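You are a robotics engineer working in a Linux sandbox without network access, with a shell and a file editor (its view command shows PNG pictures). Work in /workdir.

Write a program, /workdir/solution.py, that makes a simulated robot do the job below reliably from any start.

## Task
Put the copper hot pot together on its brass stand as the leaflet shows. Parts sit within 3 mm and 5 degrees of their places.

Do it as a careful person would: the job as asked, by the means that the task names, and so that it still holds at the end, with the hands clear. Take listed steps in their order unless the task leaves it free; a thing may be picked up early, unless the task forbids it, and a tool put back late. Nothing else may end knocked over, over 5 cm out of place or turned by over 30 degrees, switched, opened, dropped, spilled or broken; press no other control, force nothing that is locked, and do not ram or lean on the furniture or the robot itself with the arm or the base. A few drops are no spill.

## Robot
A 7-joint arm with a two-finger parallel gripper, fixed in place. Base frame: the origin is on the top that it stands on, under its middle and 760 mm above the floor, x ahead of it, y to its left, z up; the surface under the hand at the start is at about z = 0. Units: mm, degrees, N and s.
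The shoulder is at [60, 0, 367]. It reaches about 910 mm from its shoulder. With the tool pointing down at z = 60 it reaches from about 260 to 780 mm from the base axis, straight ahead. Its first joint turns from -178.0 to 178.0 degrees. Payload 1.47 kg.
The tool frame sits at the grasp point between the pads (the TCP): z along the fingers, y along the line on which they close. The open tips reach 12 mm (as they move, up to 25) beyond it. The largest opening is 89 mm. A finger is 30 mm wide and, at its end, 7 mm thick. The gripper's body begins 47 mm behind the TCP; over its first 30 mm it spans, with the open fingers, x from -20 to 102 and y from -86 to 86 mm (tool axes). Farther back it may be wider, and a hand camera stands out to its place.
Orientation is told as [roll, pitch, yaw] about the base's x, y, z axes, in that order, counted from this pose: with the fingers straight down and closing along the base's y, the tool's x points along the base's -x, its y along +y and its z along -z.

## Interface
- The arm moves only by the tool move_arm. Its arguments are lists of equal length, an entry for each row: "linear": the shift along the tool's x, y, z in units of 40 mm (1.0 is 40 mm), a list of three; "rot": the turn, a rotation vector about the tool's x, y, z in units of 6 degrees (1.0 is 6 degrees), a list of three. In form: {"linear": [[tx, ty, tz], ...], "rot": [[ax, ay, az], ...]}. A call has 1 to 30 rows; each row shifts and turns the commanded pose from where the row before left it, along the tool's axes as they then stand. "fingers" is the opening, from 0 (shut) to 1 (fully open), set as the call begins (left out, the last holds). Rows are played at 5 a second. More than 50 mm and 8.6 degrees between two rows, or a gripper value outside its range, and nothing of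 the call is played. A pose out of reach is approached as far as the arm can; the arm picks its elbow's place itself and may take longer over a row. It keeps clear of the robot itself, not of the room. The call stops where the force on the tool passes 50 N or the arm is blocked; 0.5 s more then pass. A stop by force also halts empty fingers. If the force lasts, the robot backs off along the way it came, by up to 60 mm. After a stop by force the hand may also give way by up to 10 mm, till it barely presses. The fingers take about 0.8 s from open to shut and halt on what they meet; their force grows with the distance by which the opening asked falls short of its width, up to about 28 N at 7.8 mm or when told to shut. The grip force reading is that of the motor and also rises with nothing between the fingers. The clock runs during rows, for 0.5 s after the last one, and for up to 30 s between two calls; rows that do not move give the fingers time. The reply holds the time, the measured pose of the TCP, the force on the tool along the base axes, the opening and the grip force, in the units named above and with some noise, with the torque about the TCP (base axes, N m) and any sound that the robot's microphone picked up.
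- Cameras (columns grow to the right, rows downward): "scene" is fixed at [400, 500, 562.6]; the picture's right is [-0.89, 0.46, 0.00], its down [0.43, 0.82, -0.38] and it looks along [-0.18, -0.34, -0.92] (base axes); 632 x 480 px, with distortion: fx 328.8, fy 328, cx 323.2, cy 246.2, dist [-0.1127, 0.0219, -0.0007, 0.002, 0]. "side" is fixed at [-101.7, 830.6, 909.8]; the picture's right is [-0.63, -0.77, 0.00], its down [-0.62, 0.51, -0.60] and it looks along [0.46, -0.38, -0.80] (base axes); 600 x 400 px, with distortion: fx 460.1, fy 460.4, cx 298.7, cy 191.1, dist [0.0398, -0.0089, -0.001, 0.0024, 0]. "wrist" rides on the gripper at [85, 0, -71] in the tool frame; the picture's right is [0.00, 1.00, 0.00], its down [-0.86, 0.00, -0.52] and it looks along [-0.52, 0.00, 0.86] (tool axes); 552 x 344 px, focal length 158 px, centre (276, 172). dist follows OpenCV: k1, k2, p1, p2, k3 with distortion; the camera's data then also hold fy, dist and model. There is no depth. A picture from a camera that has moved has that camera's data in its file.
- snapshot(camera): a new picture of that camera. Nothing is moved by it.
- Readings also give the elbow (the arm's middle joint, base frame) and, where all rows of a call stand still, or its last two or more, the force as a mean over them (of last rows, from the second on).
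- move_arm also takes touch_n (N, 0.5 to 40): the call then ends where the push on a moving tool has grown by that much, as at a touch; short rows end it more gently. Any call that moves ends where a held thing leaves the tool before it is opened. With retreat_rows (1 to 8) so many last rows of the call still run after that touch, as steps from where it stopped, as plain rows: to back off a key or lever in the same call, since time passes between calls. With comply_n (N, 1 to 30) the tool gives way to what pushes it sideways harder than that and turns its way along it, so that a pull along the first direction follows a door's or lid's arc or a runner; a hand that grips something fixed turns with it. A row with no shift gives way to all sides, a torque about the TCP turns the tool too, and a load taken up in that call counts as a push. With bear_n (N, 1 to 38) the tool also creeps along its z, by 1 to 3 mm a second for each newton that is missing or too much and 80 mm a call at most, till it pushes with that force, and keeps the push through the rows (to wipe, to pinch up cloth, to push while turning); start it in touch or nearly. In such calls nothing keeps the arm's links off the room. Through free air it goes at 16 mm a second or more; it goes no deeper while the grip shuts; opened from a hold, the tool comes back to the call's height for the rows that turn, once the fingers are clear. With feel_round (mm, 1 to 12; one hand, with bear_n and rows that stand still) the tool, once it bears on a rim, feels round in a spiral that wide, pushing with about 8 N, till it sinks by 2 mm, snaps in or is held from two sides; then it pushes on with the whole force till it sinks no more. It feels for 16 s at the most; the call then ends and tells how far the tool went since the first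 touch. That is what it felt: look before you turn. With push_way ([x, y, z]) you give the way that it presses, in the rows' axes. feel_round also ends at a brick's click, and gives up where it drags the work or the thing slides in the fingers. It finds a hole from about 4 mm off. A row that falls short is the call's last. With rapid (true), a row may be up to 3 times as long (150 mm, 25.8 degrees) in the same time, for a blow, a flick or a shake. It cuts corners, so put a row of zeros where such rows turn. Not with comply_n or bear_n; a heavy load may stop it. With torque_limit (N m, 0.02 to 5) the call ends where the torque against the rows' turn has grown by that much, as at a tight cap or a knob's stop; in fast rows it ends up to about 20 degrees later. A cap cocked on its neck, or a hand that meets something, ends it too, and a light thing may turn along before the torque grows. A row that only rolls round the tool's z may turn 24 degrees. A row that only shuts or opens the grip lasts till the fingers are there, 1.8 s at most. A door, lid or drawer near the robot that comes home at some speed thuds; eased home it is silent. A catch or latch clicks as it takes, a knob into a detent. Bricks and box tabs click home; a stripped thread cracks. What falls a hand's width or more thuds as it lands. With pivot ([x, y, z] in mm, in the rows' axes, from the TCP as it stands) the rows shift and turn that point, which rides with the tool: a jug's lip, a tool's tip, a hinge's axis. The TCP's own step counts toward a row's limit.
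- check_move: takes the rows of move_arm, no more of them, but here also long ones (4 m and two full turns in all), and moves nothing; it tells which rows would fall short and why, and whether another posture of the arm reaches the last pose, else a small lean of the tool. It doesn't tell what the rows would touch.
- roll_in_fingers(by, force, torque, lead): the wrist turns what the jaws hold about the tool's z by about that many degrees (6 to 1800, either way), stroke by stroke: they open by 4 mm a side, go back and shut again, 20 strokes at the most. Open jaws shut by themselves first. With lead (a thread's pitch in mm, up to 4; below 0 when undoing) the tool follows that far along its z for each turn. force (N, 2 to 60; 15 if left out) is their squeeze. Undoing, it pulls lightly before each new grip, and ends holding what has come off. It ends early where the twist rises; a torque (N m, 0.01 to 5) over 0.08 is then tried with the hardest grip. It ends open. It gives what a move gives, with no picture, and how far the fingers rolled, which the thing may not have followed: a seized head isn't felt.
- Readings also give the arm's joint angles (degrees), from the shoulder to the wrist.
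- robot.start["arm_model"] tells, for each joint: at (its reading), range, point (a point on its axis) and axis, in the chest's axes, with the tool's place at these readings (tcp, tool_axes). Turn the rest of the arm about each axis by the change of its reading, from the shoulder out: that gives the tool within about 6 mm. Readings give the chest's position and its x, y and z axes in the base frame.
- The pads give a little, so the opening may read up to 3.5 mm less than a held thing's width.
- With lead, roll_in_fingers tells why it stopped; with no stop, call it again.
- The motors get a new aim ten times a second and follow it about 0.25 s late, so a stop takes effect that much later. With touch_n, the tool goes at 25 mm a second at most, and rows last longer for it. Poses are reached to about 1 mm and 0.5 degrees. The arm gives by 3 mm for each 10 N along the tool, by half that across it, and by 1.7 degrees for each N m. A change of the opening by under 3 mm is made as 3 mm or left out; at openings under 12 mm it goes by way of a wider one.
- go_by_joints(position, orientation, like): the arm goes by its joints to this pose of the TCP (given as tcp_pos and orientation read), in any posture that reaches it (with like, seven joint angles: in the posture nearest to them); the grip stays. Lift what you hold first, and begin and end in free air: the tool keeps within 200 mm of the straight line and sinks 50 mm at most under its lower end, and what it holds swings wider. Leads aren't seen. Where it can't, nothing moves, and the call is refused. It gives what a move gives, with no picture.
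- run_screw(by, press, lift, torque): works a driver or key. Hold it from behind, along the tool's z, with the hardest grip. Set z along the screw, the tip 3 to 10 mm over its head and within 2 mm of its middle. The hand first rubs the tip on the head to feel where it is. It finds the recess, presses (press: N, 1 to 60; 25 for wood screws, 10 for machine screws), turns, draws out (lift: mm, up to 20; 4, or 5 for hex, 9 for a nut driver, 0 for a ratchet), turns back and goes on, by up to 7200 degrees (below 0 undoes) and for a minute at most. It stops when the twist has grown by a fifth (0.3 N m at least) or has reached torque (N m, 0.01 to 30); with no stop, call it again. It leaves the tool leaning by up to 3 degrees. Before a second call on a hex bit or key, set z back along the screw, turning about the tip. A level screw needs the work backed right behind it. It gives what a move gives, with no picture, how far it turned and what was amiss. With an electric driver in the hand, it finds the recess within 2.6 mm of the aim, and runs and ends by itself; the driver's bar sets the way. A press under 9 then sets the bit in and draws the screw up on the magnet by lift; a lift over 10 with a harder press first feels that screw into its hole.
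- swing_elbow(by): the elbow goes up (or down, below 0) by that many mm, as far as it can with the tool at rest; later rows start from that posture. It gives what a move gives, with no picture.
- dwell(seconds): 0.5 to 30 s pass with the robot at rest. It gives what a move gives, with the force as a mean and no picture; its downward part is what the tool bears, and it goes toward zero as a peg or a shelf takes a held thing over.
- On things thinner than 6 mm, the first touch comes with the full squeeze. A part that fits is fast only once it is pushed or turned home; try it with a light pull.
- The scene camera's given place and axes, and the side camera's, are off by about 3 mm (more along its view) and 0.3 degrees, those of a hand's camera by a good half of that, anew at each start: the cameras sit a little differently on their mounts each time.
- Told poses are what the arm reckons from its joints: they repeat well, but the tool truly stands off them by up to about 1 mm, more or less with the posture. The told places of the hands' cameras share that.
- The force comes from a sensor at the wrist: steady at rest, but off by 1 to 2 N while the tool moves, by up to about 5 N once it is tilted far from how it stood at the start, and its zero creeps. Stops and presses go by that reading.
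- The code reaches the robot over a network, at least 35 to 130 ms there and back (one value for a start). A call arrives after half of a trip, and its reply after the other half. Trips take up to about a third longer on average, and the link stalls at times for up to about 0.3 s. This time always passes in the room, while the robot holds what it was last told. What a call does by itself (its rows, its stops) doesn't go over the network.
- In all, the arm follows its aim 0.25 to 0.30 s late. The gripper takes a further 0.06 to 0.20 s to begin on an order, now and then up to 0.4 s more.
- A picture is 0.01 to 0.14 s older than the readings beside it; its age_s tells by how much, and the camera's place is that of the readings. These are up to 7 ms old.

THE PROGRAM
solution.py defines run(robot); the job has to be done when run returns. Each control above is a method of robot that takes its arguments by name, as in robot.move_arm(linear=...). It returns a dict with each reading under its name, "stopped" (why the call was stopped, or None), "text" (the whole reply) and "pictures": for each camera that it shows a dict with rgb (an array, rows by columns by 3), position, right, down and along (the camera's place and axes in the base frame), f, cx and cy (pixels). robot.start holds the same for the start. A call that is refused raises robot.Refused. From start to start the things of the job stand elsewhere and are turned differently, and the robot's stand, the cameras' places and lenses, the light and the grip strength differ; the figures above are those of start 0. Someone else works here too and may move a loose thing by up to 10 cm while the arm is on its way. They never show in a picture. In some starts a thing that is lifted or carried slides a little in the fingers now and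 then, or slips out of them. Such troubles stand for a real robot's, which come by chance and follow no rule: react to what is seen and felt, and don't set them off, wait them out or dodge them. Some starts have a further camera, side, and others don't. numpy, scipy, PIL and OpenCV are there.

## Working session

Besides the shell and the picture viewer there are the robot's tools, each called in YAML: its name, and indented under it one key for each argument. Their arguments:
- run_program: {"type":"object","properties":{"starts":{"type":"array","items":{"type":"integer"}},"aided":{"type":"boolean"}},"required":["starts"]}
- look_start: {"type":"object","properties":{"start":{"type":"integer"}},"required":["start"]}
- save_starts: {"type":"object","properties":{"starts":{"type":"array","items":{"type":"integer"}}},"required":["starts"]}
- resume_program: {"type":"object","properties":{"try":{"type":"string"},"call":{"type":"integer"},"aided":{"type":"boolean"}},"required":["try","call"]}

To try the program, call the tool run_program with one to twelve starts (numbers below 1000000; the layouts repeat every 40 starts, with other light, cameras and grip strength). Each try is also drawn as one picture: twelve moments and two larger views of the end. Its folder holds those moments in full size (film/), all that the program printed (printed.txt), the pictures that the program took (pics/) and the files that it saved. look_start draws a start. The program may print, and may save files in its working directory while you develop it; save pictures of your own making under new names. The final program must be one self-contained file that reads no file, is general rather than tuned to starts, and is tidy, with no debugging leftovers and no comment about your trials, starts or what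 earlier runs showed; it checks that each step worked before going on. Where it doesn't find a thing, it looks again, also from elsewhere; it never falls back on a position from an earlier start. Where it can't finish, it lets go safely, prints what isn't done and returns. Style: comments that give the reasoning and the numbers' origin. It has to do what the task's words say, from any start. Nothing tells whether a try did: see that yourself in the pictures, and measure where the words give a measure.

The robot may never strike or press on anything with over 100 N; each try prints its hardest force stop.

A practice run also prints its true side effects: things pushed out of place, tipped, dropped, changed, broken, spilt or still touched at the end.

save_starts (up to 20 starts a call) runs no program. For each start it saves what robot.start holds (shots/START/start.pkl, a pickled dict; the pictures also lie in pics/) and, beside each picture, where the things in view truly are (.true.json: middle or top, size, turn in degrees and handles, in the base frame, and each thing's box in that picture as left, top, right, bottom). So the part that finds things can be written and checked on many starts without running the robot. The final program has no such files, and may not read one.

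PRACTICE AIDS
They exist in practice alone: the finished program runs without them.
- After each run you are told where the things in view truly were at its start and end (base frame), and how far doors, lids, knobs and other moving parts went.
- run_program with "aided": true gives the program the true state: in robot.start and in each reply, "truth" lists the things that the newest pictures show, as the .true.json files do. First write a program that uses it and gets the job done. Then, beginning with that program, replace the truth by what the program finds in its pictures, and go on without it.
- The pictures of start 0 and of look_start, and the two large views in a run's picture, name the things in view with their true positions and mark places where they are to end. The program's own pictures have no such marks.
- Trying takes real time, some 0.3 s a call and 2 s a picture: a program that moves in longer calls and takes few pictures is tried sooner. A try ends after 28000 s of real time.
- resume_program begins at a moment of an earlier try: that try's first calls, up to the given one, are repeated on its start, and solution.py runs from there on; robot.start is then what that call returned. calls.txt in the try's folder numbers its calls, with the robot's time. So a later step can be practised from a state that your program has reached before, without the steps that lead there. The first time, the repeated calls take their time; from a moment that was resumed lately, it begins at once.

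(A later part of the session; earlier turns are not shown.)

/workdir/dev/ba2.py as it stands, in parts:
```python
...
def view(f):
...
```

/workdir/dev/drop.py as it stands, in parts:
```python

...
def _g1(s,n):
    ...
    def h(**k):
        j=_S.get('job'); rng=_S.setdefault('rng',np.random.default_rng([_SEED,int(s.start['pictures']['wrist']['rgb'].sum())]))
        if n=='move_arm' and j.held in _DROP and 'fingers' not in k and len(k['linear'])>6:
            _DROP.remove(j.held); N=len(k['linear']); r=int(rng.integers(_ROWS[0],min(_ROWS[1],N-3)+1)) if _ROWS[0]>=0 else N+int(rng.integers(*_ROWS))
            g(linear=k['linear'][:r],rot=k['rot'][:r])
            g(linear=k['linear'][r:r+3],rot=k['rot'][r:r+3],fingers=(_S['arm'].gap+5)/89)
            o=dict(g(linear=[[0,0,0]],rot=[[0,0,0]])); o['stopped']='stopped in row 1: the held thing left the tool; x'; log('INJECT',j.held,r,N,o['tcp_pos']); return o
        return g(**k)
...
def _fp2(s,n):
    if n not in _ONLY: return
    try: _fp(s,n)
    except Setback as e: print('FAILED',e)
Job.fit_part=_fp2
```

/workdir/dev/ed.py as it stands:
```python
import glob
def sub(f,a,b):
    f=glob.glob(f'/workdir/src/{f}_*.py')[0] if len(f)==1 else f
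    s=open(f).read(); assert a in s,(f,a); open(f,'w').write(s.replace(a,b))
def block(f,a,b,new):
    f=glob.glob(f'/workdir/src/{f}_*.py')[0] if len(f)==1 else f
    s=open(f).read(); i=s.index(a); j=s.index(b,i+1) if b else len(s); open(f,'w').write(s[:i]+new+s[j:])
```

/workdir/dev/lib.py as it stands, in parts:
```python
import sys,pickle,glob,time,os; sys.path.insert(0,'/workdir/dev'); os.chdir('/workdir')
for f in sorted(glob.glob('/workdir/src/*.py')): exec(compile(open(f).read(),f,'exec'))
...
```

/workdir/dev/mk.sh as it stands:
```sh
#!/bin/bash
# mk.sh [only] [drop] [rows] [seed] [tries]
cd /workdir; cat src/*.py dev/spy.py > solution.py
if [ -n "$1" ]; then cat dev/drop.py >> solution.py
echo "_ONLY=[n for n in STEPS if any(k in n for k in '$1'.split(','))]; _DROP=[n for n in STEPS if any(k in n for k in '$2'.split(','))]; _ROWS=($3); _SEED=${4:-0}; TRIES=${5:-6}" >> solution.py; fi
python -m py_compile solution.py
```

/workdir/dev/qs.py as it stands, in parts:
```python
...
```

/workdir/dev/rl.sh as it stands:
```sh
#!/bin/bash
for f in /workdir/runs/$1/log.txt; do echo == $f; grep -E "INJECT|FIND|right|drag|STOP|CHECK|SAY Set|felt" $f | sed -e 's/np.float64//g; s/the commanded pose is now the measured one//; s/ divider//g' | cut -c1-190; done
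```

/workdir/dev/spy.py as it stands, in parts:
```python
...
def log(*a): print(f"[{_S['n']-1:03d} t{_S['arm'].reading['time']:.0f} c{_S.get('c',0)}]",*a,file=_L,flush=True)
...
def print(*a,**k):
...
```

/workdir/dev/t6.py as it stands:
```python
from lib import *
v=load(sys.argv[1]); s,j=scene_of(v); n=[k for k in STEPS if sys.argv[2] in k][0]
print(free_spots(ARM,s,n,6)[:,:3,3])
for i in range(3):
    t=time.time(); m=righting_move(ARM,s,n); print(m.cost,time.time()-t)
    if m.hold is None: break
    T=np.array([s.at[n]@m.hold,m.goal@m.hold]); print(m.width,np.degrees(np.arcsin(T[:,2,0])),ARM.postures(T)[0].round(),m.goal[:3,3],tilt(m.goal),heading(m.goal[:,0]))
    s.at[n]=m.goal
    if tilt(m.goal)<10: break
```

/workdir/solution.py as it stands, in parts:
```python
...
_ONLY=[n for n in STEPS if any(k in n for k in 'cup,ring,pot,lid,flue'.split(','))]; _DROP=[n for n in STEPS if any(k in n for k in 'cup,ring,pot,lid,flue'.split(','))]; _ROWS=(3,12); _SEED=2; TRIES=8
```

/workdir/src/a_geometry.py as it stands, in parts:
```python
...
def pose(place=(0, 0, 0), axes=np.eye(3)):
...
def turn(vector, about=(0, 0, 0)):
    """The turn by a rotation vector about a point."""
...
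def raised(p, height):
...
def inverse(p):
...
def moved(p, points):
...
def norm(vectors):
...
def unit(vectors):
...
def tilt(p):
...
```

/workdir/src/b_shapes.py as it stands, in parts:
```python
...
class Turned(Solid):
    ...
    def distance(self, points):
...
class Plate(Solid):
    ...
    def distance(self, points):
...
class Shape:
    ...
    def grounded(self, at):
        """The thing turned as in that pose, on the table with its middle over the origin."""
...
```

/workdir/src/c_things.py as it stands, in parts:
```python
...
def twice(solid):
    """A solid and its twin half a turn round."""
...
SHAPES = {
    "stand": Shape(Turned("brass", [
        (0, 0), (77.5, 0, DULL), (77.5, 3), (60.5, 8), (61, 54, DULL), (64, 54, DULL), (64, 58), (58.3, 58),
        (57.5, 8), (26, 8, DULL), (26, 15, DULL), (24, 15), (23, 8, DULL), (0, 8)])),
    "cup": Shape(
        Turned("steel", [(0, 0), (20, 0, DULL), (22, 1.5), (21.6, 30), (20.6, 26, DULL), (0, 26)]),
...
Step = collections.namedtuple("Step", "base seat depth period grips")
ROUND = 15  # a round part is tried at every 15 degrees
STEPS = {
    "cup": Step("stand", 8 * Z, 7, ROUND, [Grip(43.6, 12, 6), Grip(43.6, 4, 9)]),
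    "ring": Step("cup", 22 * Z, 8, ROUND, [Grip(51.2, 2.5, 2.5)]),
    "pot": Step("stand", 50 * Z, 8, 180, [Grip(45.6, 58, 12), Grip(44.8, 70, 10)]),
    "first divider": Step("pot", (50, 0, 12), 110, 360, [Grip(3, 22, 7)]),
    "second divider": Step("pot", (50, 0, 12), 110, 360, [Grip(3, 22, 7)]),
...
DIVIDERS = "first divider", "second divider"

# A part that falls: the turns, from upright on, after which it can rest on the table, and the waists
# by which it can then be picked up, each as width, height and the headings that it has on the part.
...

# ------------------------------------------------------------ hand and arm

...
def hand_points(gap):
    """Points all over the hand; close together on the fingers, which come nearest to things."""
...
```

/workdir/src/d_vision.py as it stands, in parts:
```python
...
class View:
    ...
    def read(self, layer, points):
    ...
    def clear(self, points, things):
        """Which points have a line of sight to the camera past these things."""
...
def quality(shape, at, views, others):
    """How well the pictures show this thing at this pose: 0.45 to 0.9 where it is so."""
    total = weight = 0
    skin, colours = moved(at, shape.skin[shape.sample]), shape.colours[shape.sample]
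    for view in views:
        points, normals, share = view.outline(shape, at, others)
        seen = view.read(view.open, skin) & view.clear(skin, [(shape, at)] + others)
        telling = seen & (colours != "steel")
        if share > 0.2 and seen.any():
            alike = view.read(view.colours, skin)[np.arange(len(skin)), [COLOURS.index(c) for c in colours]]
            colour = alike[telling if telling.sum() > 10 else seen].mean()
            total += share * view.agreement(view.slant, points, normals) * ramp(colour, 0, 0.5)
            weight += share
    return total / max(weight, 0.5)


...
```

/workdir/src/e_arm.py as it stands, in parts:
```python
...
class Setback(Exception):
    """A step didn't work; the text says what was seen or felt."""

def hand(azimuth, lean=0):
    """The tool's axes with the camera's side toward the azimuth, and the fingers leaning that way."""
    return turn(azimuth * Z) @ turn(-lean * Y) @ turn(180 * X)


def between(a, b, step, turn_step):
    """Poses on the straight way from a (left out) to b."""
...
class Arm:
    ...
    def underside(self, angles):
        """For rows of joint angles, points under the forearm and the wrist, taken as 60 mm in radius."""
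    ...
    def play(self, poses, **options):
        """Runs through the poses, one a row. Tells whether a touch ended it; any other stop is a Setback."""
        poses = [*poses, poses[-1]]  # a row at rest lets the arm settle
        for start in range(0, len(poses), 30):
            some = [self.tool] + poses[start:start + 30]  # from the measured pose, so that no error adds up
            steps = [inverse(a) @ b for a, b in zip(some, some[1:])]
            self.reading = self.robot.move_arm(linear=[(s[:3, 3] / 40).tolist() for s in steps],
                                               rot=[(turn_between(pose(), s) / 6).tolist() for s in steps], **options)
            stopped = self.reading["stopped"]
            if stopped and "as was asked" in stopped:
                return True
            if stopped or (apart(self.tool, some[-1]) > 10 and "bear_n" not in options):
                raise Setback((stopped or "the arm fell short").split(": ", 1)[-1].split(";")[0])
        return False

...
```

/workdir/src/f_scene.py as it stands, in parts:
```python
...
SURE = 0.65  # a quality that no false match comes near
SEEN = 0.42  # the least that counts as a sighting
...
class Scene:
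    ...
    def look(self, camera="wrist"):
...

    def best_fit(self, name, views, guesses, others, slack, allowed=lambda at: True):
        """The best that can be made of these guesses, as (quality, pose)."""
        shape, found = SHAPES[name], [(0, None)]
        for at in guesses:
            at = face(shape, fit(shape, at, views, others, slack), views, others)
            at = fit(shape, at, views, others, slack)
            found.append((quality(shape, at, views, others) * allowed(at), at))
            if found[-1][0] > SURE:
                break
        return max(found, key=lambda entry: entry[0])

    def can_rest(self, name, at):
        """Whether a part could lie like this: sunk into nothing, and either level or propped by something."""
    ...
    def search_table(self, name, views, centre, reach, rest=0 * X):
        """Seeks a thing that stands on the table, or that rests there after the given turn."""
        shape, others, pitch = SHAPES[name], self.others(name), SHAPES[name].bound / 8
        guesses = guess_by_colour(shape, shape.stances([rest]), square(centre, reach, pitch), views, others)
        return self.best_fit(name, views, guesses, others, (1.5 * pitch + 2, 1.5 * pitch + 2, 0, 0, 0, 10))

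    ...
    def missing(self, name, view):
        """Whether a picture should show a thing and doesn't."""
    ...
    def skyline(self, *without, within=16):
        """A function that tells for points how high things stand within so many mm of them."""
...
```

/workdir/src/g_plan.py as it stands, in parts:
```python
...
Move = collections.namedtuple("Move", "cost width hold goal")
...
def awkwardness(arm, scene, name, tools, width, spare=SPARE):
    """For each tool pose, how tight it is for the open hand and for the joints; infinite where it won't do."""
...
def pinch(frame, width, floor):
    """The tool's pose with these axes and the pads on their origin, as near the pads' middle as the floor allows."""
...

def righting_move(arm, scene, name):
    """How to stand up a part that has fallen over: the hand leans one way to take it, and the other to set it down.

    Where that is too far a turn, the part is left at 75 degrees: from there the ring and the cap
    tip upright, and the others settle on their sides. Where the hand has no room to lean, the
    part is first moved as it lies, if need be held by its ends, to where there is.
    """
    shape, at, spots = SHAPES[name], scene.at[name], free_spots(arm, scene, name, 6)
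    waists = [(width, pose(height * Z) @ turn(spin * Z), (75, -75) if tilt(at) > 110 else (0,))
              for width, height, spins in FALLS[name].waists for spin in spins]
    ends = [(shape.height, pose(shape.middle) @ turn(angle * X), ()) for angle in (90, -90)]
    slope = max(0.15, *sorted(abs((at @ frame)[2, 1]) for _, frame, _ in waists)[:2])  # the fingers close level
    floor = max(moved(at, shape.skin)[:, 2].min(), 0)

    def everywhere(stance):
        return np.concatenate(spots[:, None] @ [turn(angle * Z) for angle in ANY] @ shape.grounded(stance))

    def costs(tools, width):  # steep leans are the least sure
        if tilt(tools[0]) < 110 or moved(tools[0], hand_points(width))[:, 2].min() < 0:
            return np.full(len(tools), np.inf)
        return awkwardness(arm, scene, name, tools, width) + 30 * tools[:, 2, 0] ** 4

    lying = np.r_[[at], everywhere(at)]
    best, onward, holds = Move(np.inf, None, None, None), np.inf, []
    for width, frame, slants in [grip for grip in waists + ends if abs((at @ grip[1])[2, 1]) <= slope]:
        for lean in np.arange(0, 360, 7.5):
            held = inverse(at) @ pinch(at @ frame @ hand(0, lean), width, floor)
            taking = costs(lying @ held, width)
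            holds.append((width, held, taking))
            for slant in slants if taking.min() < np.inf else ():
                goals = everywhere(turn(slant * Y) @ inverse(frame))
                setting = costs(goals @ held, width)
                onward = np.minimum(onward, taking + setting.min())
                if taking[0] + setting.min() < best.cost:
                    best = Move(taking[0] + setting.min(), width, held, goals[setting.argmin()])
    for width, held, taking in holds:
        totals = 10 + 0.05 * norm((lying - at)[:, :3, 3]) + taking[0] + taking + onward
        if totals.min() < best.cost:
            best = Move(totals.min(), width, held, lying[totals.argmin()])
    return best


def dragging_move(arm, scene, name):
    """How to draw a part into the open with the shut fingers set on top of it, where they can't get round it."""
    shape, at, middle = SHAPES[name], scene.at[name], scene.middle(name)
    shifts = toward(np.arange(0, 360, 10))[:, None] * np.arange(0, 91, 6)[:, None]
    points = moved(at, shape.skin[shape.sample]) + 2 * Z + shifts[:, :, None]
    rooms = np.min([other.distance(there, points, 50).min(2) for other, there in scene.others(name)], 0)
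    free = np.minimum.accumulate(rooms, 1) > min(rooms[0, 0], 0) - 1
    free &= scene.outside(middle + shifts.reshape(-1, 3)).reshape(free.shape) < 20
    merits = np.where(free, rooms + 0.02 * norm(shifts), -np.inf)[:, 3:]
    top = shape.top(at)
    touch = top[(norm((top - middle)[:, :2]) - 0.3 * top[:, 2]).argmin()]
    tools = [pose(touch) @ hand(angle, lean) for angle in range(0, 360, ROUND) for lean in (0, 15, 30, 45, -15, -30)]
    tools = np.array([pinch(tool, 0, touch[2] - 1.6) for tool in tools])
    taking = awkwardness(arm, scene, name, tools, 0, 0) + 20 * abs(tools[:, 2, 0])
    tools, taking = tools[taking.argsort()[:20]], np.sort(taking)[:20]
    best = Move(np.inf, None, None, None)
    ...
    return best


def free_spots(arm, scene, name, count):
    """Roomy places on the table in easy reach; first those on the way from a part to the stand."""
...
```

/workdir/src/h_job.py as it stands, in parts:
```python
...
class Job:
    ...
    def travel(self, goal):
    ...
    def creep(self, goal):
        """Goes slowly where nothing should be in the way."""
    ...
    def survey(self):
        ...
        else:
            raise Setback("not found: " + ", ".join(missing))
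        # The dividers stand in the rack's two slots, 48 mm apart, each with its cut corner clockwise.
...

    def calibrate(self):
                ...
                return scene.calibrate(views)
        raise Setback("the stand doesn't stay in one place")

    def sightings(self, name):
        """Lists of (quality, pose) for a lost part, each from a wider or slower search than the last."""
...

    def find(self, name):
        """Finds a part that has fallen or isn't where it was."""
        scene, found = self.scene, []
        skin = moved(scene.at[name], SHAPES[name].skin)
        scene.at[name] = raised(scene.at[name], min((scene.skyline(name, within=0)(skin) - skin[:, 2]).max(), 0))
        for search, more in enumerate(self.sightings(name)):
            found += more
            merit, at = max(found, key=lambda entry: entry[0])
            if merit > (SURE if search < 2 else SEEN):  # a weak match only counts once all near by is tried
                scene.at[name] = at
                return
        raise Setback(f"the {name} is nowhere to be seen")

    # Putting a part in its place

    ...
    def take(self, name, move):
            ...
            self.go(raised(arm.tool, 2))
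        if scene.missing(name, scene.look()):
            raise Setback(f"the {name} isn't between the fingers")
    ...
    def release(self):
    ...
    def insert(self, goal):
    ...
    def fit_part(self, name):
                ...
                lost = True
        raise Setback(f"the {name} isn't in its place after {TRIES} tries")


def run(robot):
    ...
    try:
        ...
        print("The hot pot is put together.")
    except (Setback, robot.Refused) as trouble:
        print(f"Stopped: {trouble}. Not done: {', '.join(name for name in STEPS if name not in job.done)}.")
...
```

View /tmp/m.png

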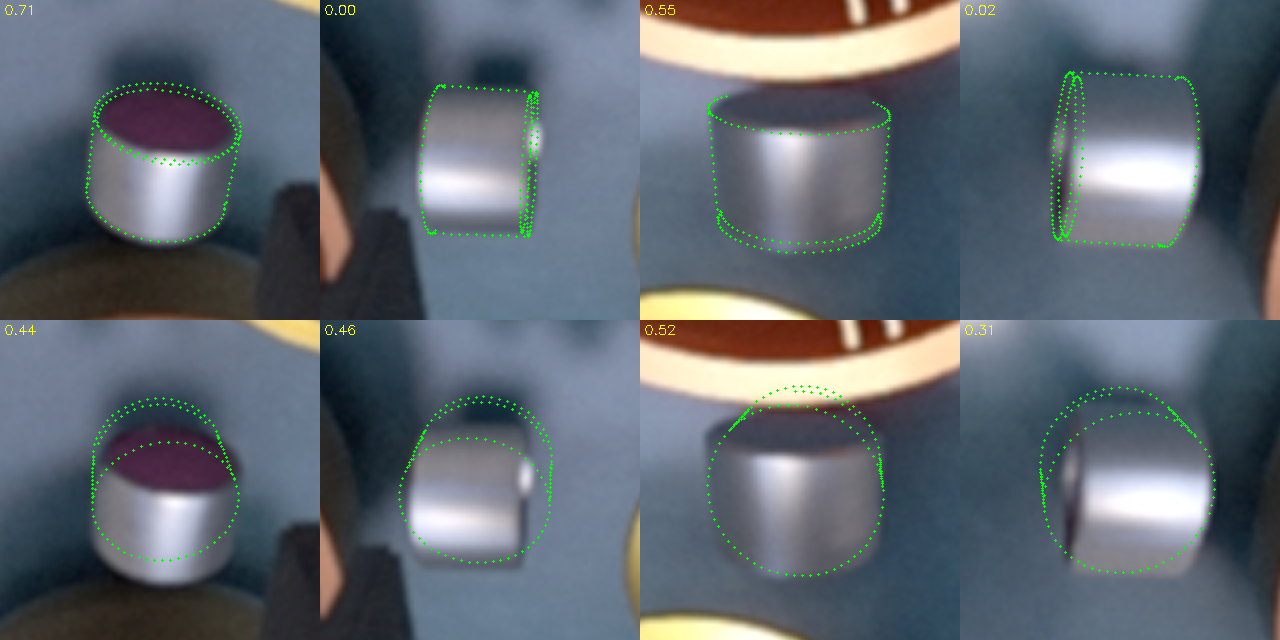

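```bash
cd /workdir; cat > /tmp/e6.py <<'EOF'
import sys; sys.path.insert(0,'/workdir/dev')
from ed import *
sub('d','''        seen = view.read(view.open, skin) & view.clear(skin, [(shape, at)] + others)
''','''        facing = shape.distance(at, skin + 4 * unit(view.eye - skin)) > 1  # a grazing view shows no colour
        seen = facing & view.read(view.open, skin) & view.clear(skin, [(shape, at)] + others)
''')
block('e','        for start in range(0, len(poses), 30):','            steps = [','''        while poses:  # each call starts from the measured pose, so that no error adds up
            poses = between(self.tool, poses[0], 45, 8) + poses[1:]
            some, poses = [self.tool] + poses[:30], poses[30:]
''')
block('c','# A part that falls','# ------------------------------------------------------------ hand','''
def across(width, height, spins=ANY):
    """Ways to pinch a part across its axis, each as the width and a frame whose y is the line of closing."""
    return [(width, turn(spin * Z) @ pose(height * Z)) for spin in spins]


def endwise(width, radius=0, spins=(0,)):
    """Ways to pinch a part along its axis, from its underside on."""
    return [(width, turn(spin * Z) @ pose((radius, 0, width / 2)) @ turn(side * X))
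            for spin in spins for side in (90, -90)]


# A part that falls: the turns, from upright on, after which it can rest on the table, and the ways to pinch it.
Fall = collections.namedtuple("Fall", "rests pinches")
FALLS = {
    "cup": Fall(np.outer((0, 90, 180), X), across(43.6, 15) + endwise(30)),
    "ring": Fall(np.outer((0, 90, 180), X), across(51.2, 5) + endwise(10.6, 25, ANY)),
    "pot": Fall([0 * X], across(44, 85)),
    "lid": Fall([0 * X], across(53, 33)),
    "flue": Fall(np.outer((0, 93.5, 180), X), across(42.5, 31) + endwise(66)),
    "cap": Fall(np.outer((0, 124, 180), X), across(42, 9) + endwise(30)),
    **dict.fromkeys(DIVIDERS, Fall([0 * X, 90 * X, -90 * X, 54 * Y, 90 * Y, -90 * Y, 180 * Y],
                                   across(3, 21, (0, 180)) + across(52, 31, (90, 270)) + endwise(41))),
}

''')
sub('c','''ROUND = 15  # a round part is tried at every 15 degrees
''','''ROUND = 15  # a round part is tried at every 15 degrees
ANY = range(0, 360, ROUND)
''')
block('g','def righting_move','def dragging_move','''def righting_move(arm, scene, name):
    """How to stand up a part that has fallen over: the hand leans one way to take it, the other to set it down.

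    That makes a quarter turn, so a part that is upside down takes two such moves. Where the hand
    has no room to lean, the part is first moved as it lies to where there is.
    """
    shape, at, spots = SHAPES[name], scene.at[name], free_spots(arm, scene, name, 6)
    slants = np.array([1, -1]) * max(tilt(at) - 90, 55) if tilt(at) > 110 else [0]  # at 55 the cap tips upright
    floor = max(moved(at, shape.skin)[:, 2].min(), 0)

    def everywhere(stance):
        return np.concatenate(spots[:, None] @ [turn(angle * Z) for angle in ANY] @ shape.grounded(stance))

    def costs(tools, width):  # steep leans are the least sure
        if tilt(tools[0]) < 110 or moved(tools[0], hand_points(width))[:, 2].min() < 0:
            return np.full(len(tools), np.inf)
        return awkwardness(arm, scene, name, tools, width) + 30 * tools[:, 2, 0] ** 4

    lying = np.r_[[at], everywhere(at)]
    best, onward, holds = Move(np.inf, None, None, None), np.inf, []
    for (width, frame), lean in itertools.product(FALLS[name].pinches, np.arange(0, 360, 7.5)):
        tool, upright = pinch(at @ frame @ hand(0, lean), width, floor), frame[2, 2] > 0.5
        if abs(tool[2, 1]) > (0.15 if upright else 0.5):  # the fingers have to close about level
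            continue
        fouls = shape.distance(at, moved(tool, hand_points(width + 4))).min() < 0
        if fouls or not (upright or costs(tool[None], width)[0] < np.inf):
            continue
        held = inverse(at) @ tool
        taking = costs(lying @ held, width)
        holds.append((width, held, taking))
        for slant in slants if upright and taking.min() < np.inf else ():
            goals = everywhere(turn(slant * Y) @ inverse(frame))
            setting = costs(goals @ held, width)
            onward = np.minimum(onward, taking + setting.min())
            if taking[0] + setting.min() < best.cost:
                best = Move(taking[0] + setting.min(), width, held, goals[setting.argmin()])
    for width, held, taking in holds:
        totals = 10 + 0.05 * norm((lying - at)[:, :3, 3]) + taking[0] + taking + onward
        if totals.min() < best.cost:
            best = Move(totals.min(), width, held, lying[totals.argmin()])
    return best


''')
sub('h','''        if scene.missing(name, scene.look()):''','''        if not lying and scene.missing(name, scene.look()):''')
sub('f','''        return self.best_fit(name, views, guesses, others, (1.5 * pitch + 2, 1.5 * pitch + 2, 0, 0, 0, 10))''','''        return self.best_fit(name, views, guesses, others, (1.5 * pitch + 2, 1.5 * pitch + 2, 0, 0, 0, 10))''')
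sub('f','others, slack, allowed=lambda at: True):','others, slack):')
sub('f','quality(shape, at, views, others) * allowed(at), at))','quality(shape, at, views, others) * (not sunk(shape, at, others)), at))')
EOF
python /tmp/e6.py; grep -n "can_rest" -r src
```

```text
src/f_scene.py:61:    def can_rest(self, name, at):
src/f_scene.py:84:        return self.best_fit(name, views, guesses, others, slack, functools.partial(self.can_rest, name))
```

```bash
cd /workdir; cat > /tmp/e7.py <<'EOF'
import sys; sys.path.insert(0,'/workdir/dev')
from ed import *
sub('f','others, slack):','others, slack, allowed=lambda at: True):')
sub('f','(not sunk(shape, at, others))','allowed(at)')
block('h','    def find(self','    # Putting a part','''    def find(self, name):
        """Finds a part that has fallen or isn't where it was; if need be, all the searches are made twice."""
        scene, found = self.scene, [(0, None)]
        skin = moved(scene.at[name], SHAPES[name].skin)
        scene.at[name] = raised(scene.at[name], min((scene.skyline(name, within=0)(skin) - skin[:, 2]).max(), 0))
        for search, more in enumerate(itertools.chain(self.sightings(name), self.sightings(name))):
            found += [(merit, at) for merit, at in more if merit > SEEN and scene.can_rest(name, at)]
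            merit, at = max(found, key=lambda entry: entry[0])
            if merit > (SURE if search < 2 else SEEN):  # a weak match only counts once all near by is tried
                scene.at[name] = at
                return
        raise Stuck(f"the {name} is nowhere to be seen")

''')
sub('e','''def hand(azimuth''','''class Stuck(Exception):
    """The job can't go on; the text says why."""


def hand(azimuth''')
sub('h','''raise Setback(f"the {name} isn't in its place after''','''raise Stuck(f"the {name} isn't in its place after''')
sub('h','raise Setback("not found: "','raise Stuck("not found: "')
sub('h','''raise Setback("the stand doesn't''','''raise Stuck("the stand doesn't''')
sub('h','except (Setback, robot.Refused) as','except (Stuck, Setback, robot.Refused) as')
sub('/workdir/dev/drop.py',"except Setback as e: print('FAILED',e)","except Stuck as e:\n        print('FAILED',e)\n        _ONLY[:]=[k for k in _ONLY if STEPS[k].base!=n]")
EOF
python /tmp/e7.py; for a in "026_start30/v_033 cup" "026_start32/v_032 ring" "026_start36/v_106 ring" "024_start35/v_039 first"; do echo $a; python dev/t6.py runs/$a | tail -n +7; done
```

```text
026_start30/v_033 cup
35.50289244989776 69.0465943813324
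43.6 [-37.5  52.5] [[-27.  74.   0.  54. -43.  62. -63.]
 [ -3.  60.   0. 142.  10. -75.   5.]] [515.99 -66.25  21.97] 89.99999914622634 -105.00000049292646
inf 8.291164636611938
026_start32/v_032 ring
inf 5.325563192367554
026_start36/v_106 ring
32.767086537046794 74.17017793655396
51.2 [-37.5  52.5] [[  9.  70.   0.  63.  54.  44.  75.]
 [ -3.  62.   0. 148.  -2. -83.  -1.]] [490. -10.  26.] 89.99999999999999 90.0
inf 17.79002285003662
024_start35/v_039 first
80.75585436079984 5.626413345336914
52 [-7.5 -7.5] [[ 29.  34.   0. 128.  -0.  26.  -1.]
 [ 21.  28.   0. 142. -41.  11. -59.]] [420.19 137.21   1.5 ] 89.99999999999999 -150.18651868745135
47.52100186334131 6.437633275985718
52 [-37.5  52.5] [[  40.   33.    0.  133.  -64.   42.  -20.]
 [ -33.   60.    0.   83.   32.   82. -156.]] [ 500. -115.    0.] 0.0 -165.0
```

```bash
cd /workdir; cat > /tmp/e8.py <<'EOF'
import sys; sys.path.insert(0,'/workdir/dev')
from ed import *
block('c','def endwise','# A part that falls','''def endwise(height):
    """Ways to pinch a part by its top and its underside."""
    return [(height, pose(height / 2 * Z) @ turn(side * X)) for side in (90, -90)]


''')
sub('c','endwise(10.6, 25, ANY)','endwise(20)')
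block('g','        tool, upright = pinch(at','        taking = costs(lying','''        held, upright = frame @ hand(0, lean), frame[2, 2] > 0.5
        if abs((at @ held)[2, 1]) > (0.15 if shape.body.round and upright else 0.5):  # the fingers close about level
            continue
        if min(tilt(held), 220 - tilt(at)) > 110 and held[2, 3] < (at @ held)[2, 3] - floor:
            held = pinch(held, width, 0)  # the table is nearest when it is set down
        else:
            held = inverse(at) @ pinch(at @ held, width, floor)
''')
sub('g','''    slants = np.array([1, -1]) * max(tilt(at) - 90, 55) if tilt(at) > 110 else [0]  # at 55 the cap tips upright
''','''    left = max(tilt(at) - 90, 55) if tilt(at) > 110 else 0  # the tilt after this move; from 55 the cap tips upright
''')
sub('g','min(tilt(held), 220 - tilt(at)) > 110 and','not left and tilt(held) > 110 and')
sub('g','for slant in slants if upright','for slant in {left, -left} if upright')
EOF
python /tmp/e8.py; for a in "026_start30/v_033 cup" "026_start36/v_106 ring" "026_start36/v_146 lid"; do (python dev/t6.py runs/$a | tail -n +7 > /tmp/o_${a##* }.txt) & done; wait; cat /tmp/o_{cup,ring,lid}.txt; nproc
```

```text
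35.50289244989776 123.920254945755
43.6 [-37.5  52.5] [[-27.  74.   0.  54. -43.  62. -63.]
 [ -3.  60.   0. 142.  10. -75.   5.]] [515.99 -66.25  21.97] 89.99999914622634 -105.00000049292646
45.62683100808021 16.271148681640625
30 [-0. -0.] [[ -8.  34.   0. 126.   0.  20.  97.]
 [ -8.  34.   0. 126.   0.  20. -83.]] [544.01 -73.75  21.97] 89.99999914622634 74.99999950707354
30.441891122599245 15.243938207626343
43.6 [ 52.5 -37.5] [[ -3.  60.   0. 142.  10. -75.   5.]
 [-55.  37.   0. 123.   3.  57.   2.]] [ 245. -250.    0.] 0.0 1.4761005647011629e-15
32.767086537046765 126.50711154937744
51.2 [-37.5  52.5] [[  9.  70.   0.  63.  54.  44.  75.]
 [ -3.  62.   0. 148.  -2. -83.  -1.]] [490. -10.  26.] 89.99999999999999 90.0
44.12730598692836 17.253320693969727
51.2 [0. 0.] [[ -1.  30.   0. 134.   0.  16.  -1.]
 [ -1.  30.   0. 134.   0.  16.  44.]] [492.93  -2.93  26.  ] 89.99999999999999 44.99999999999998
33.65179511968794 14.171402931213379
51.2 [-37.5  52.5] [[-12.  50.   0.  97.  21.  68.  19.]
 [ -3.  62.   0. 146.  -2. -81.  -1.]] [500. -10.   0.] 0.0 75.00000000000003
12.948458741039374 16.88901448249817
53 [-26.39  37.5 ] [[ 21.  21.   0. 137. -80.  19. -66.]
 [ -3.  46.   0. 161.  -2. -64.  -1.]] [440. -10.   0.] 0.0 135.0
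2
```

```bash
cd /workdir; cat >> dev/drop.py <<'EOF'
_ins=Job.insert
def _ins2(s,goal):
    n=s.held
    if _ROWS!=(0,0) or n not in _DROP: return _ins(s,goal)
    _DROP.remove(n); sh=SHAPES[n]
    G=np.array([p@sh.grounded(hand(a,{'flue':48}.get(n,64))@s.grasp) for p in free_spots(s.arm,s.scene,n,6) for a in ANY])
    G=np.array([raised(g,8) for g in G]); c=awkwardness(s.arm,s.scene,n,G@inverse(s.grasp),round(s.arm.gap)); log('INJECT topple',n,c.min())
    t=G[c.argmin()]@inverse(s.grasp); s.travel(t); s.creep(t); s.release(); raise Setback('toppled')
Job.insert=_ins2
EOF
sed -i "s/if n=='move_arm' and j.held in _DROP/if _ROWS!=(0,0) and n=='move_arm' and j.held in _DROP/" dev/drop.py; dev/mk.sh cup,pot,flue,cap cup,flue,cap 0,0 2 7
```

```text
(no output)
```

run_program:
  starts: [37,38,39]
  aided: true

```text
start 37: the program ran to its end; ended at 716 s after 331 calls; force stops 0; side effects: none; picture: runs/027_start37/film.png
truly, at the start (base frame, mm): steel fuel cup middle [758.0, 137.0, 15.0], turned -124.0 degrees; black flame ring middle [886.0, 25.0, 10.0], turned -90.0 degrees; copper chimney pot middle [776.0, -109.0, 56.0], turned 147.0 degrees; steel divider middle [598.0, 290.0, 27.0], turned -77.0 degrees; steel divider middle [552.0, 279.0, 27.0], turned 103.0 degrees; copper ring lid middle [366.0, 167.0, 19.0], turned 154.0 degrees; brass flue middle [349.0, 396.0, 33.0], turned -101.0 degrees; damper cap middle [466.0, 368.0, 15.0], turned 150.0 degrees; leaflet middle [446.0, -260.0, 133.0], turned 118.0 degrees; brass burner stand middle [601.0, 112.0, 29.0], turned 130.0 degrees
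truly, at the end (base frame, mm): steel fuel cup middle [601.0, 112.0, 23.0], turned 154.0 degrees; black flame ring middle [886.0, 25.0, 10.0], turned -90.0 degrees; copper chimney pot middle [600.0, 112.0, 106.0], turned 130.0 degrees; steel divider middle [598.0, 290.0, 27.0], turned -77.0 degrees; steel divider middle [552.0, 279.0, 27.0], turned 103.0 degrees; copper ring lid middle [366.0, 167.0, 19.0], turned 154.0 degrees; brass flue middle [600.0, 111.0, 183.0], turned -141.0 degrees; damper cap middle [600.0, 111.0, 223.0], turned 23.0 degrees; brass burner stand middle [601.0, 112.0, 29.0], turned 130.0 degrees; divider rack middle [575.0, 285.0, 9.0], turned 103.0 degrees
Setback with the cup: toppled.
Setback with the flue: toppled.
Setback with the cap: toppled.
The hot pot is put together.

start 38: the program ran to its end; ended at 759 s after 355 calls; force stops 0; side effects: none; picture: runs/027_start38/film.png
truly, at the start (base frame, mm): steel fuel cup middle [351.0, 326.0, 15.0], turned 11.0 degrees; black flame ring middle [533.0, 597.0, 10.0], turned -97.0 degrees; copper chimney pot middle [618.0, 436.0, 56.0], turned -78.0 degrees; steel divider middle [245.0, 681.0, 27.0], turned -14.0 degrees; steel divider middle [233.0, 634.0, 27.0], turned 166.0 degrees; copper ring lid middle [50.0, 474.0, 19.0], turned -148.0 degrees; brass flue middle [215.0, 395.0, 33.0], turned 25.0 degrees; damper cap middle [98.0, 671.0, 15.0], turned -76.0 degrees; leaflet middle [471.0, 133.0, 133.0], turned 172.0 degrees
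truly, at the end (base frame, mm): steel fuel cup middle [346.0, 504.0, 23.0], turned 66.0 degrees; black flame ring middle [533.0, 597.0, 10.0], turned -97.0 degrees; copper chimney pot middle [346.0, 503.0, 106.0], turned -6.0 degrees; steel divider middle [245.0, 681.0, 27.0], turned -14.0 degrees; steel divider middle [233.0, 634.0, 27.0], turned 166.0 degrees; copper ring lid middle [50.0, 474.0, 19.0], turned -148.0 degrees; brass flue middle [345.0, 503.0, 183.0], turned 89.0 degrees; damper cap middle [345.0, 503.0, 223.0], turned 79.0 degrees; brass burner stand middle [346.0, 504.0, 29.0], turned 175.0 degrees; divider rack middle [239.0, 658.0, 9.0], turned 166.0 degrees
Setback with the cup: toppled.
The pot has moved by 71 mm.
Setback with the flue: toppled.
Setback with the flue: the held thing left the tool.
Setback with the cap: toppled.
Setback with the cap: the held thing left the tool.
The hot pot is put together.

start 39: the program ran to its end; ended at 940 s after 426 calls; force stops 0; side effects: none; picture: runs/027_start39/film.png
truly, at the start (base frame, mm): steel fuel cup middle [429.0, -513.0, 15.0], turned -40.0 degrees; black flame ring middle [386.0, -665.0, 10.0], turned 12.0 degrees; copper chimney pot middle [238.0, -510.0, 56.0], turned 88.0 degrees; steel divider middle [457.0, -129.0, 27.0], turned -98.0 degrees; steel divider middle [409.0, -123.0, 27.0], turned 82.0 degrees; copper ring lid middle [253.0, -41.0, 19.0], turned 153.0 degrees; brass flue middle [449.0, -295.0, 33.0], turned -124.0 degrees; damper cap middle [429.0, 55.0, 15.0], turned -150.0 degrees; brass burner stand middle [304.0, -296.0, 29.0], turned 85.0 degrees; divider rack middle [433.0, -126.0, 9.0], turned 82.0 degrees
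truly, at the end (base frame, mm): steel fuel cup middle [169.0, -356.0, 15.0], turned -34.0 degrees; black flame ring middle [386.0, -665.0, 10.0], turned 12.0 degrees; copper chimney pot middle [304.0, -296.0, 106.0], turned 89.0 degrees; steel divider middle [457.0, -129.0, 27.0], turned -98.0 degrees; steel divider middle [409.0, -123.0, 27.0], turned 82.0 degrees; copper ring lid middle [253.0, -41.0, 19.0], turned 153.0 degrees; brass flue middle [305.0, -297.0, 183.0], turned -96.0 degrees; damper cap middle [305.0, -297.0, 223.0], turned 27.0 degrees; brass burner stand middle [304.0, -296.0, 29.0], turned 85.0 degrees; divider rack middle [433.0, -126.0, 9.0], turned 82.0 degrees
Setback with the cup: the cup isn't between the fingers.
Setback with the cup: toppled.
Setback with the cup: the cup isn't where it was.
FAILED the cup isn't in its place after 7 tries
Setback with the flue: toppled.
Setback with the cap: toppled.
The hot pot is put together.
```

```bash
cd /workdir; dev/rl.sh '027*' | grep -v "left the tool.$" | grep -v "toppled" | cut -c1-165; python dev/qs.py '027*'; python dev/qs.py '024*'
```

```text
== /workdir/runs/027_start37/log.txt
[016 t102 c52] INJECT topple cup 14.417139582307897
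[020 t144 c77] FIND cup [546.8 -25.7  21.2] yaw 26.7 tilt 88.6 true-bel [ 1.4  0.6 -0.5] tilt 90 yaw 29 cpu 64
[020 t144 c77] right cup 48.5 ((29.0), (60.0), [[31.0, 52.0, 22.0], [42.0, 88.0, -151.0]], '[559.9 -40.1   0. ] yaw 150.0 tilt 0.0')
[027 t236 c110] FIND cup [560.5 -40.7  -0.2] yaw 150.0 tilt 0.0 true-bel [ 1.3  0.5 -0.6] tilt 0 yaw 144 cpu 4
[034 t286 c134] CHECK cup True [0.3 0.2 0.3] [0. 0. 0.] true-bel [1.  0.1 0. ] tilt 0 yaw 154 160.0
[041 t335 c155] CHECK pot True [-0.8 -0.1 -0.3] [ 0.   0.  -0.7] true-bel [ 0.8 -0.1  0. ] tilt 0 yaw 130 -50.7
[045 t364 c168] INJECT topple flue 0.021457553989444305
[049 t402 c188] FIND flue [385.2 323.2  23. ] yaw -42.4 tilt 93.5 true-bel [ 0.   0.8 -1. ] tilt 95 yaw -23 cpu 4
[049 t402 c188] right flue 44.1 ((4.0), (4.0), [[-1.0, 21.0, -2.0], [-0.0, 24.0, -2.0]], '[402.1 344.2  23. ] yaw -42.4 tilt 93.5')
[056 t467 c213] FIND flue [402.6 344.7  22.1] yaw -42.0 tilt 93.5 true-bel [ 0.5  0.3 -0.9] tilt 95 yaw -25 cpu 4
[056 t467 c213] right flue 35.3 ((48.0), (45.0), [[-5.0, -72.0, -2.0], [-8.0, 89.0, -7.0]], '[379.9 319.9   0. ] yaw -30.0 tilt 0.0')
[063 t542 c246] FIND flue [380.5 321.9   0.2] yaw -30.0 tilt 0.0 true-bel [0.5 0.9 0.2] tilt 0 yaw -106 cpu 2
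[070 t588 c267] CHECK flue True [-0.3 -0.4 -0. ] [ 0.  0. -0.] true-bel [1.5 0.  0.1] tilt 0 yaw -141 -65.7
[074 t615 c281] INJECT topple cap 13.134244334158183
[078 t664 c306] FIND cap [483.8 348.2   0. ] yaw -1.0 tilt 0.0 true-bel [ 0.2  1.2 -0.2] tilt 0 yaw 57 cpu 4
[085 t712 c329] CHECK cap True [ 0.1  0.  -0.4] [ 0.  0. -0.] true-bel [ 1.5  0.3 -0.3] tilt 0 yaw 23 -35.0
== /workdir/runs/027_start38/log.txt
[012 t74 c36] INJECT topple cup 15.987888091793824
[016 t116 c62] FIND cup [350.8 353.6  21.7] yaw 79.1 tilt 88.3 true-bel [-0.1  0.9  0.1] tilt 90 yaw 81 cpu 61
[016 t116 c62] right cup 43.2 ((36.0), (52.0), [[32.0, 60.0, 21.0], [-34.0, 92.0, 148.0]], '[199.9 514.9   0. ] yaw 15.0 tilt 0.0')
[023 t211 c96] FIND cup [198.9 514.6  -0.1] yaw 15.0 tilt 0.0 true-bel [ 1.2  0.2 -0.6] tilt 0 yaw 86 cpu 3
[030 t259 c120] CHECK cup True [-0.2 -0.4  0.2] [0. 0. 0.] true-bel [ 1.1 -1.5 -0.4] tilt 0 yaw 66 -5.4
[040 t322 c149] CHECK pot True [-0.6 -0.3 -0.1] [ 0.   0.  -0.4] true-bel [ 1.9 -0.6 -0.2] tilt 0 yaw -6 -5.9
[044 t350 c161] INJECT topple flue 12.4128600635908
[048 t388 c182] FIND flue [444.8 389.4  23. ] yaw 79.7 tilt 93.5 true-bel [ 1.8 -0.5 -1. ] tilt 95 yaw 81 cpu 5
[048 t388 c182] right flue 25.7 ((34.0), (60.0), [[23.0, 76.0, 32.0], [17.0, -57.0, -1.0]], '[559.9 409.9   0. ] yaw 120.0 tilt 0.0')
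[051 t426 c197] STOP stopped in row 4: the held thing left the tool;  [510.7, 391.3, 70.5] [-0.8, 0.5, 0.5]
[055 t459 c211] FIND flue [469.3 414.4  23. ] yaw 77.5 tilt 93.5 true-bel [ 1.5  0.1 -1. ] tilt 95 yaw 81 cpu 4
[055 t459 c211] right flue 25.9 ((34.0), (60.0), [[24.0, 82.0, 37.0], [15.0, -55.0, -2.0]], '[574.9 409.9   0. ] yaw 120.0 tilt 0.0')
[062 t534 c245] FIND flue [577.4 414.2   0. ] yaw 120.0 tilt 0.0 true-bel [0.  1.6 0. ] tilt 0 yaw 76 cpu 3
[069 t579 c266] CHECK flue True [0.2 0.9 0.4] [ 0.  0. -0.] true-bel [ 1.7 -0.9  0.1] tilt 0 yaw 89 129.1
[073 t605 c279] INJECT topple cap 14.51912864876912
[077 t654 c305] FIND cap [151.5 650.    0. ] yaw -0.5 tilt 0.0 true-bel [ 1.8  0.2 -0.2] tilt 0 yaw -166 cpu 3
[081 t676 c317] STOP stopped in row 9: the held thing left the tool;  [227.2, 546.4, 138.5] [0.0, 0.2, -0.4]
[085 t707 c330] FIND cap [216.7 563.5   0. ] yaw -0.2 tilt 0.0 true-bel [ 1.4  0.2 -0.2] tilt 0 yaw 160 cpu 3
[093 t755 c353] CHECK cap True [-1.2 -0.8 -0.3] [ 0.  0. -0.] true-bel [ 1.8 -0.8 -0.2] tilt 0 yaw 79 -80.4
== /workdir/runs/027_start39/log.txt
[023 t133 c69] SAY Setback with the cup: the cup isn't between the fingers.
[027 t158 c82] FIND cup [ 360.8 -532.8    0. ] yaw 1.9 tilt 0.0 true-bel [-0.7  0.3 -0.5] tilt 0 yaw -42 cpu 4
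[031 t183 c94] INJECT topple cup 13.739508866785211
[035 t236 c121] FIND cup [ 237.1 -777.2   22. ] yaw 49.2 tilt 90.0 true-bel [-316.9 -134.5    0.7] tilt 92 yaw 136 cpu 51
[035 t236 c121] right cup 113.2 ((45.0), (45.0), [[63.0, 31.0, -90.0], [-47.0, 70.0, 128.0]], '[ 422.  -541.6   22. ] yaw -55.8 tilt 90.0')
[038 t277 c127] SAY Setback with the cup: the cup isn't where it was.
[048 t364 c163] FIND cup [ 423.4 -504.8   22. ] yaw 139.5 tilt 90.0 true-bel [-0.2  2.2 -0.1] tilt 92 yaw 136 cpu 77
[048 t364 c163] right cup 43.0 ((52.0), (38.0), [[-62.0, 63.0, 138.0], [7.0, 83.0, 9.0]], '[  65.  -489.8    0. ] yaw 165.0 tilt 0.0')
[055 t466 c199] FIND cup [  65.1 -490.6   -0.3] yaw 165.0 tilt 0.0 true-bel [ 0.4 -0.3 -0.8] tilt 0 yaw -124 cpu 4
[074 t606 c268] CHECK pot True [ 0.1 -0.2  0. ] [ 0.   0.  -1.9] true-bel [ 1.1  0.1 -0.1] tilt 0 yaw 89 -91.5
[078 t634 c280] INJECT topple flue 10.281944904908014
[082 t675 c302] FIND flue [ 351.8 -529.3   23. ] yaw -42.8 tilt 93.5 true-bel [ 0.6  0.3 -1. ] tilt 95 yaw -37 cpu 3
[082 t675 c302] right flue 32.5 ((33.0), (60.0), [[29.0, 74.0, 45.0], [-54.0, 84.0, 137.0]], '[ 245.  -579.8    0. ] yaw -75.0 tilt 0.0')
[089 t759 c341] FIND flue [ 247.5 -579.     0.2] yaw -75.0 tilt 0.0 true-bel [ 1.1 -0.   0.2] tilt 0 yaw -125 cpu 3
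[096 t809 c364] CHECK flue True [ 0.2 -0.7 -0. ] [ 0.  0. -0.] true-bel [ 0.7 -0.5 -0. ] tilt 0 yaw -96 -46.5
[100 t836 c376] INJECT topple cap 13.472986578353163
[104 t889 c402] FIND cap [ 420.9 -381.3    0. ] yaw -0.1 tilt 0.0 true-bel [ 0.7  0.9 -0.2] tilt 0 yaw 41 cpu 3
[111 t935 c424] CHECK cap True [ 0.3 -0.  -0. ] [0. 0. 0.] true-bel [ 0.8 -0.2 -0.1] tilt 0 yaw 27 -14.7
between cup 0.59/0.69; pot 0.73/0.75; flue 0.70/0.76; cap 0.58/0.68
check stand 0.00/0.00; cup 0.82/0.85; pot 0.76/0.80; flue 0.49/0.50; cap 0.76/0.78
insert cup 0.76/0.79; pot 0.77/0.78; flue 0.62/0.63; cap 0.34/0.40
refresh cup 0.09/0.09
survey leaflet 0.40/0.60; stand 0.78/0.82; pot 0.64/0.70; lid 0.77/0.82; rack 0.69/0.71; cup 0.74/0.80; flue 0.77/0.77; cap 0.59/0.64; ring 0.54/0.60
take cup 0.59/0.79; pot 0.81/0.81; flue 0.73/0.83; cap 0.86/0.88
between cup 0.64/0.76; ring 0.62/0.71; pot 0.71/0.78; divider 0.47/0.72; lid 0.82/0.87; flue 0.77/0.84; cap 0.69/0.78
check stand 0.00/0.85; cup 0.84/0.86; ring 0.75/0.79; pot 0.57/0.81; divider 0.35/0.49; lid 0.77/0.80; flue 0.46/0.61; cap 0.72/0.76
insert cup 0.79/0.84; ring 0.68/0.75; pot 0.69/0.79; lid 0.79/0.82; flue 0.66/0.71; cap 0.36/0.46
survey leaflet 0.62/0.76; stand 0.76/0.82; pot 0.57/0.69; lid 0.73/0.80; rack 0.61/0.69; cup 0.64/0.78; flue 0.61/0.78; cap 0.54/0.66; ring 0.54/0.65
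take cup 0.80/0.82; ring 0.71/0.74; pot 0.81/0.83; rack 0.78/0.84; divider 0.39/0.70; lid 0.85/0.87; flue 0.89/0.91; cap 0.87/0.90
```

```bash
cd /workdir; grep -E "cup|leaflet|stand" runs/027_start39/log.txt | cut -c1-150 | grep -vE "grasp|refit cup|take cup" | head -60; grep -H "leaflet" runs/027_start3[78]/log.txt; grep -h "refit stand" runs/02[47]*/log.txt | cut -c1-100 | head -12
```

```text
[004 t18 c14] search leaflet 0.4 [ -34.  -363.3   -4. ] yaw -124.5 tilt 0.0
[004 t18 c14] search stand 0.78 [ 303.7 -293.9    0. ] yaw 0.3 tilt 0.0
[004 t18 c14] search cup 0.74 [ 429.7 -511.     0. ] yaw -0.0 tilt 0.0
[010 t69 c31] search leaflet 0.26 [ -90.1 -518.8   -4. ] yaw 98.7 tilt 0.0
[016 t88 c48] search leaflet 0.44 [ -37.6 -370.    -4. ] yaw -124.2 tilt 0.0
[020 t113 c59] mount [-0.5 -0.1 -1.8] [1.5 0.3 0.4] stand [ 304.7 -295.1   -0.1] yaw 0.3 tilt 0.0
[020 t113 c59] move cup 10.5 43.6 ('lean 0', [6.0, -6.0], '[ 304.7 -295.1    7.9] yaw 15.3 tilt 0.0')
[023 t133 c69] SAY Setback with the cup: the cup isn't between the fingers.
[027 t158 c82] search cup 0.83 [ 360.8 -532.8    0. ] yaw 1.9 tilt 0.0
[027 t158 c82] search cup 0.2 [ 336.  -548.7   22. ] yaw 119.2 tilt 90.0
[027 t158 c82] search cup 0.1 [ 360.4 -533.1   29. ] yaw 1.0 tilt 180.0
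[027 t158 c82] search cup 0 None
[027 t158 c82] FIND cup [ 360.8 -532.8    0. ] yaw 1.9 tilt 0.0 true-bel [-0.7  0.3 -0.5] tilt 0 yaw -42 cpu 4
[027 t158 c82] move cup 10.8 43.6 ('lean 0', [-32.0, -6.0], '[ 304.7 -295.1    7.9] yaw -14.7 tilt 0.0')
[031 t183 c94] INJECT topple cup 13.739508866785211
[031 t200 c104] SAY Setback with the cup: toppled.
[035 t236 c121] search cup 0.09 [ 304.4 -509.7    0. ] yaw 0.1 tilt 0.0
[035 t236 c121] search cup 0.53 [ 237.1 -777.2   22. ] yaw 49.2 tilt 90.0
[035 t236 c121] search cup 0.31 [ 431.7 -493.5   29. ] yaw 0.0 tilt 180.0
[035 t236 c121] search cup 0 None
[035 t236 c121] search cup 0.48 [ 422.8 -505.5   21.2] yaw 141.5 tilt 90.0
[035 t236 c121] search cup 0.48 [ 422.5 -505.8   21.8] yaw 140.5 tilt 92.5
[035 t236 c121] FIND cup [ 237.1 -777.2   22. ] yaw 49.2 tilt 90.0 true-bel [-316.9 -134.5    0.7] tilt 92 yaw 136 cpu 51
[035 t236 c121] right cup 113.2 (np.float64(45.0), np.float64(45.0), [[63.0, 31.0, -90.0], [-47.0, 70.0, 128.0]], '[ 422.  -541.6   22. ] yaw -55.8 ti
[038 t277 c127] search cup 0.15 [ 288.8 -728.4   22. ] yaw 49.2 tilt 90.0
[038 t277 c127] SAY Setback with the cup: the cup isn't where it was.
[042 t306 c140] search cup 0.06 [  203.2 -1090.4     0. ] yaw 0.0 tilt 0.0
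[042 t306 c140] search cup 0.23 [  414.8 -1034.4    22. ] yaw -71.9 tilt 90.0
[042 t306 c140] search cup 0.12 [ 221.1 -975.8   29. ] yaw -0.0 tilt 180.0
[042 t306 c140] search cup 0.03 [ 233.2 -777.5   21.9] yaw 49.0 tilt 90.0
[042 t306 c140] search cup 0.23 [ 157.8 -708.5   20.1] yaw -4.8 tilt 90.0
[042 t306 c140] search cup 0.24 [ 156.5 -708.3   18.1] yaw -4.9 tilt 90.7
[048 t364 c163] search cup 0.08 [ 432.8 -493.7    0. ] yaw -0.0 tilt 0.0
[048 t364 c163] search cup 0.43 [ 423.4 -504.8   22. ] yaw 139.5 tilt 90.0
[048 t364 c163] search cup 0.43 [ 433.3 -493.9   29. ] yaw 0.1 tilt 180.0
[048 t364 c163] FIND cup [ 423.4 -504.8   22. ] yaw 139.5 tilt 90.0 true-bel [-0.2  2.2 -0.1] tilt 92 yaw 136 cpu 77
[048 t364 c163] right cup 43.0 (np.float64(52.0), np.float64(38.0), [[-62.0, 63.0, 138.0], [7.0, 83.0, 9.0]], '[  65.  -489.8    0. ] yaw 165.0 tilt 0
[051 t435 c186] lower cup 0.7 [0.5, 0.1, 0.5] True gap 43.3 off [ 0.5 -0.2]
[055 t466 c199] search cup 0.8 [  65.1 -490.6   -0. ] yaw 1.3 tilt 0.0
[055 t466 c199] search cup 0.12 [  77.5 -484.3   22. ] yaw -66.6 tilt 90.0
[055 t466 c199] search cup 0.02 [  64.5 -491.2   29. ] yaw 0.7 tilt 180.0
[055 t466 c199] search cup 0.8 [  65.1 -490.6   -0.3] yaw 165.0 tilt 0.0
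[055 t466 c199] FIND cup [  65.1 -490.6   -0.3] yaw 165.0 tilt 0.0 true-bel [ 0.4 -0.3 -0.8] tilt 0 yaw -124 cpu 4
[055 t466 c199] move cup inf None False
[055 t466 c199] move cup 13.6 43.6 ('lean -15', [10.0, -15.0], '[ 170.  -369.8    0. ] yaw -135.0 tilt 0.0')
[059 t501 c213] lower cup -0.1 [0.0, 0.4, 0.3] True gap 42.8 off [-0.   0.2]
[059 t504 c215] move cup inf None False
[059 t504 c215] move cup 14.4 43.6 ('lean -15', [-15.0, -28.0], '[ 170.  -354.8    0. ] yaw -105.0 tilt 0.0')
[063 t530 c229] lower cup 0.1 [0.7, 0.0, 0.5] True gap 42.8 off [ 0.7 -0.2]
[063 t533 c231] move cup inf None False
[063 t533 c231] move cup 12.8 43.6 ('lean -15', [-28.0, -28.0], '[ 170.  -354.8    0. ] yaw -105.0 tilt 0.0')
[067 t558 c245] lower cup 0.1 [0.6, -0.2, 0.0] True gap 42.8 off [-0.  -0.2]
[067 t562 c247] SAY FAILED the cup isn't in its place after 7 tries
[074 t606 c268] refit stand False [0.0] [0. 0. 0.] [0. 0. 0.]
runs/027_start37/log.txt:[004 t16 c14] search leaflet 0.83 [ 447.9 -262.6   -4. ] yaw 118.5 tilt 0.0
runs/027_start38/log.txt:[004 t19 c14] search leaflet 0.6 [470.  131.2  -4. ] yaw 172.6 tilt 0.0
[015 t102 c47] refit stand True [0.84] [ 0.1  0.2 -0.1] [ 0.  0. -0.]
[022 t149 c68] refit stand True [0.84] [ 0.  -0.2  0.3] [ 0.  0. -0.]
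[029 t196 c89] refit stand False [0.0] [0. 0. 0.] [0. 0. 0.]
[019 t128 c62] refit stand True [0.89] [-0.1 -0.1 -0.1] [0. 0. 0.]
[026 t173 c83] refit stand True [0.89] [0.1 0.  0.2] [ 0.  0. -0.]
[033 t221 c104] refit stand False [0.0] [0. 0. 0.] [0. 0. 0.]
[015 t96 c47] refit stand True [0.87] [-0.1  0.   0.3] [0. 0. 0.]
[022 t140 c69] refit stand True [0.88] [-0.2  0.  -0.3] [0. 0. 0.]
[029 t190 c90] refit stand False [0.0] [0. 0. 0.] [0. 0. 0.]
[019 t146 c62] refit stand True [0.89] [-0.2  0.1 -0.1] [0. 0. 0.]
[034 t286 c114] refit stand True [0.89] [ 0.1 -0.2  0.1] [ 0.  0. -0.]
[041 t341 c136] refit stand False [0.0] [0. 0. 0.] [0. 0. 0.]
```

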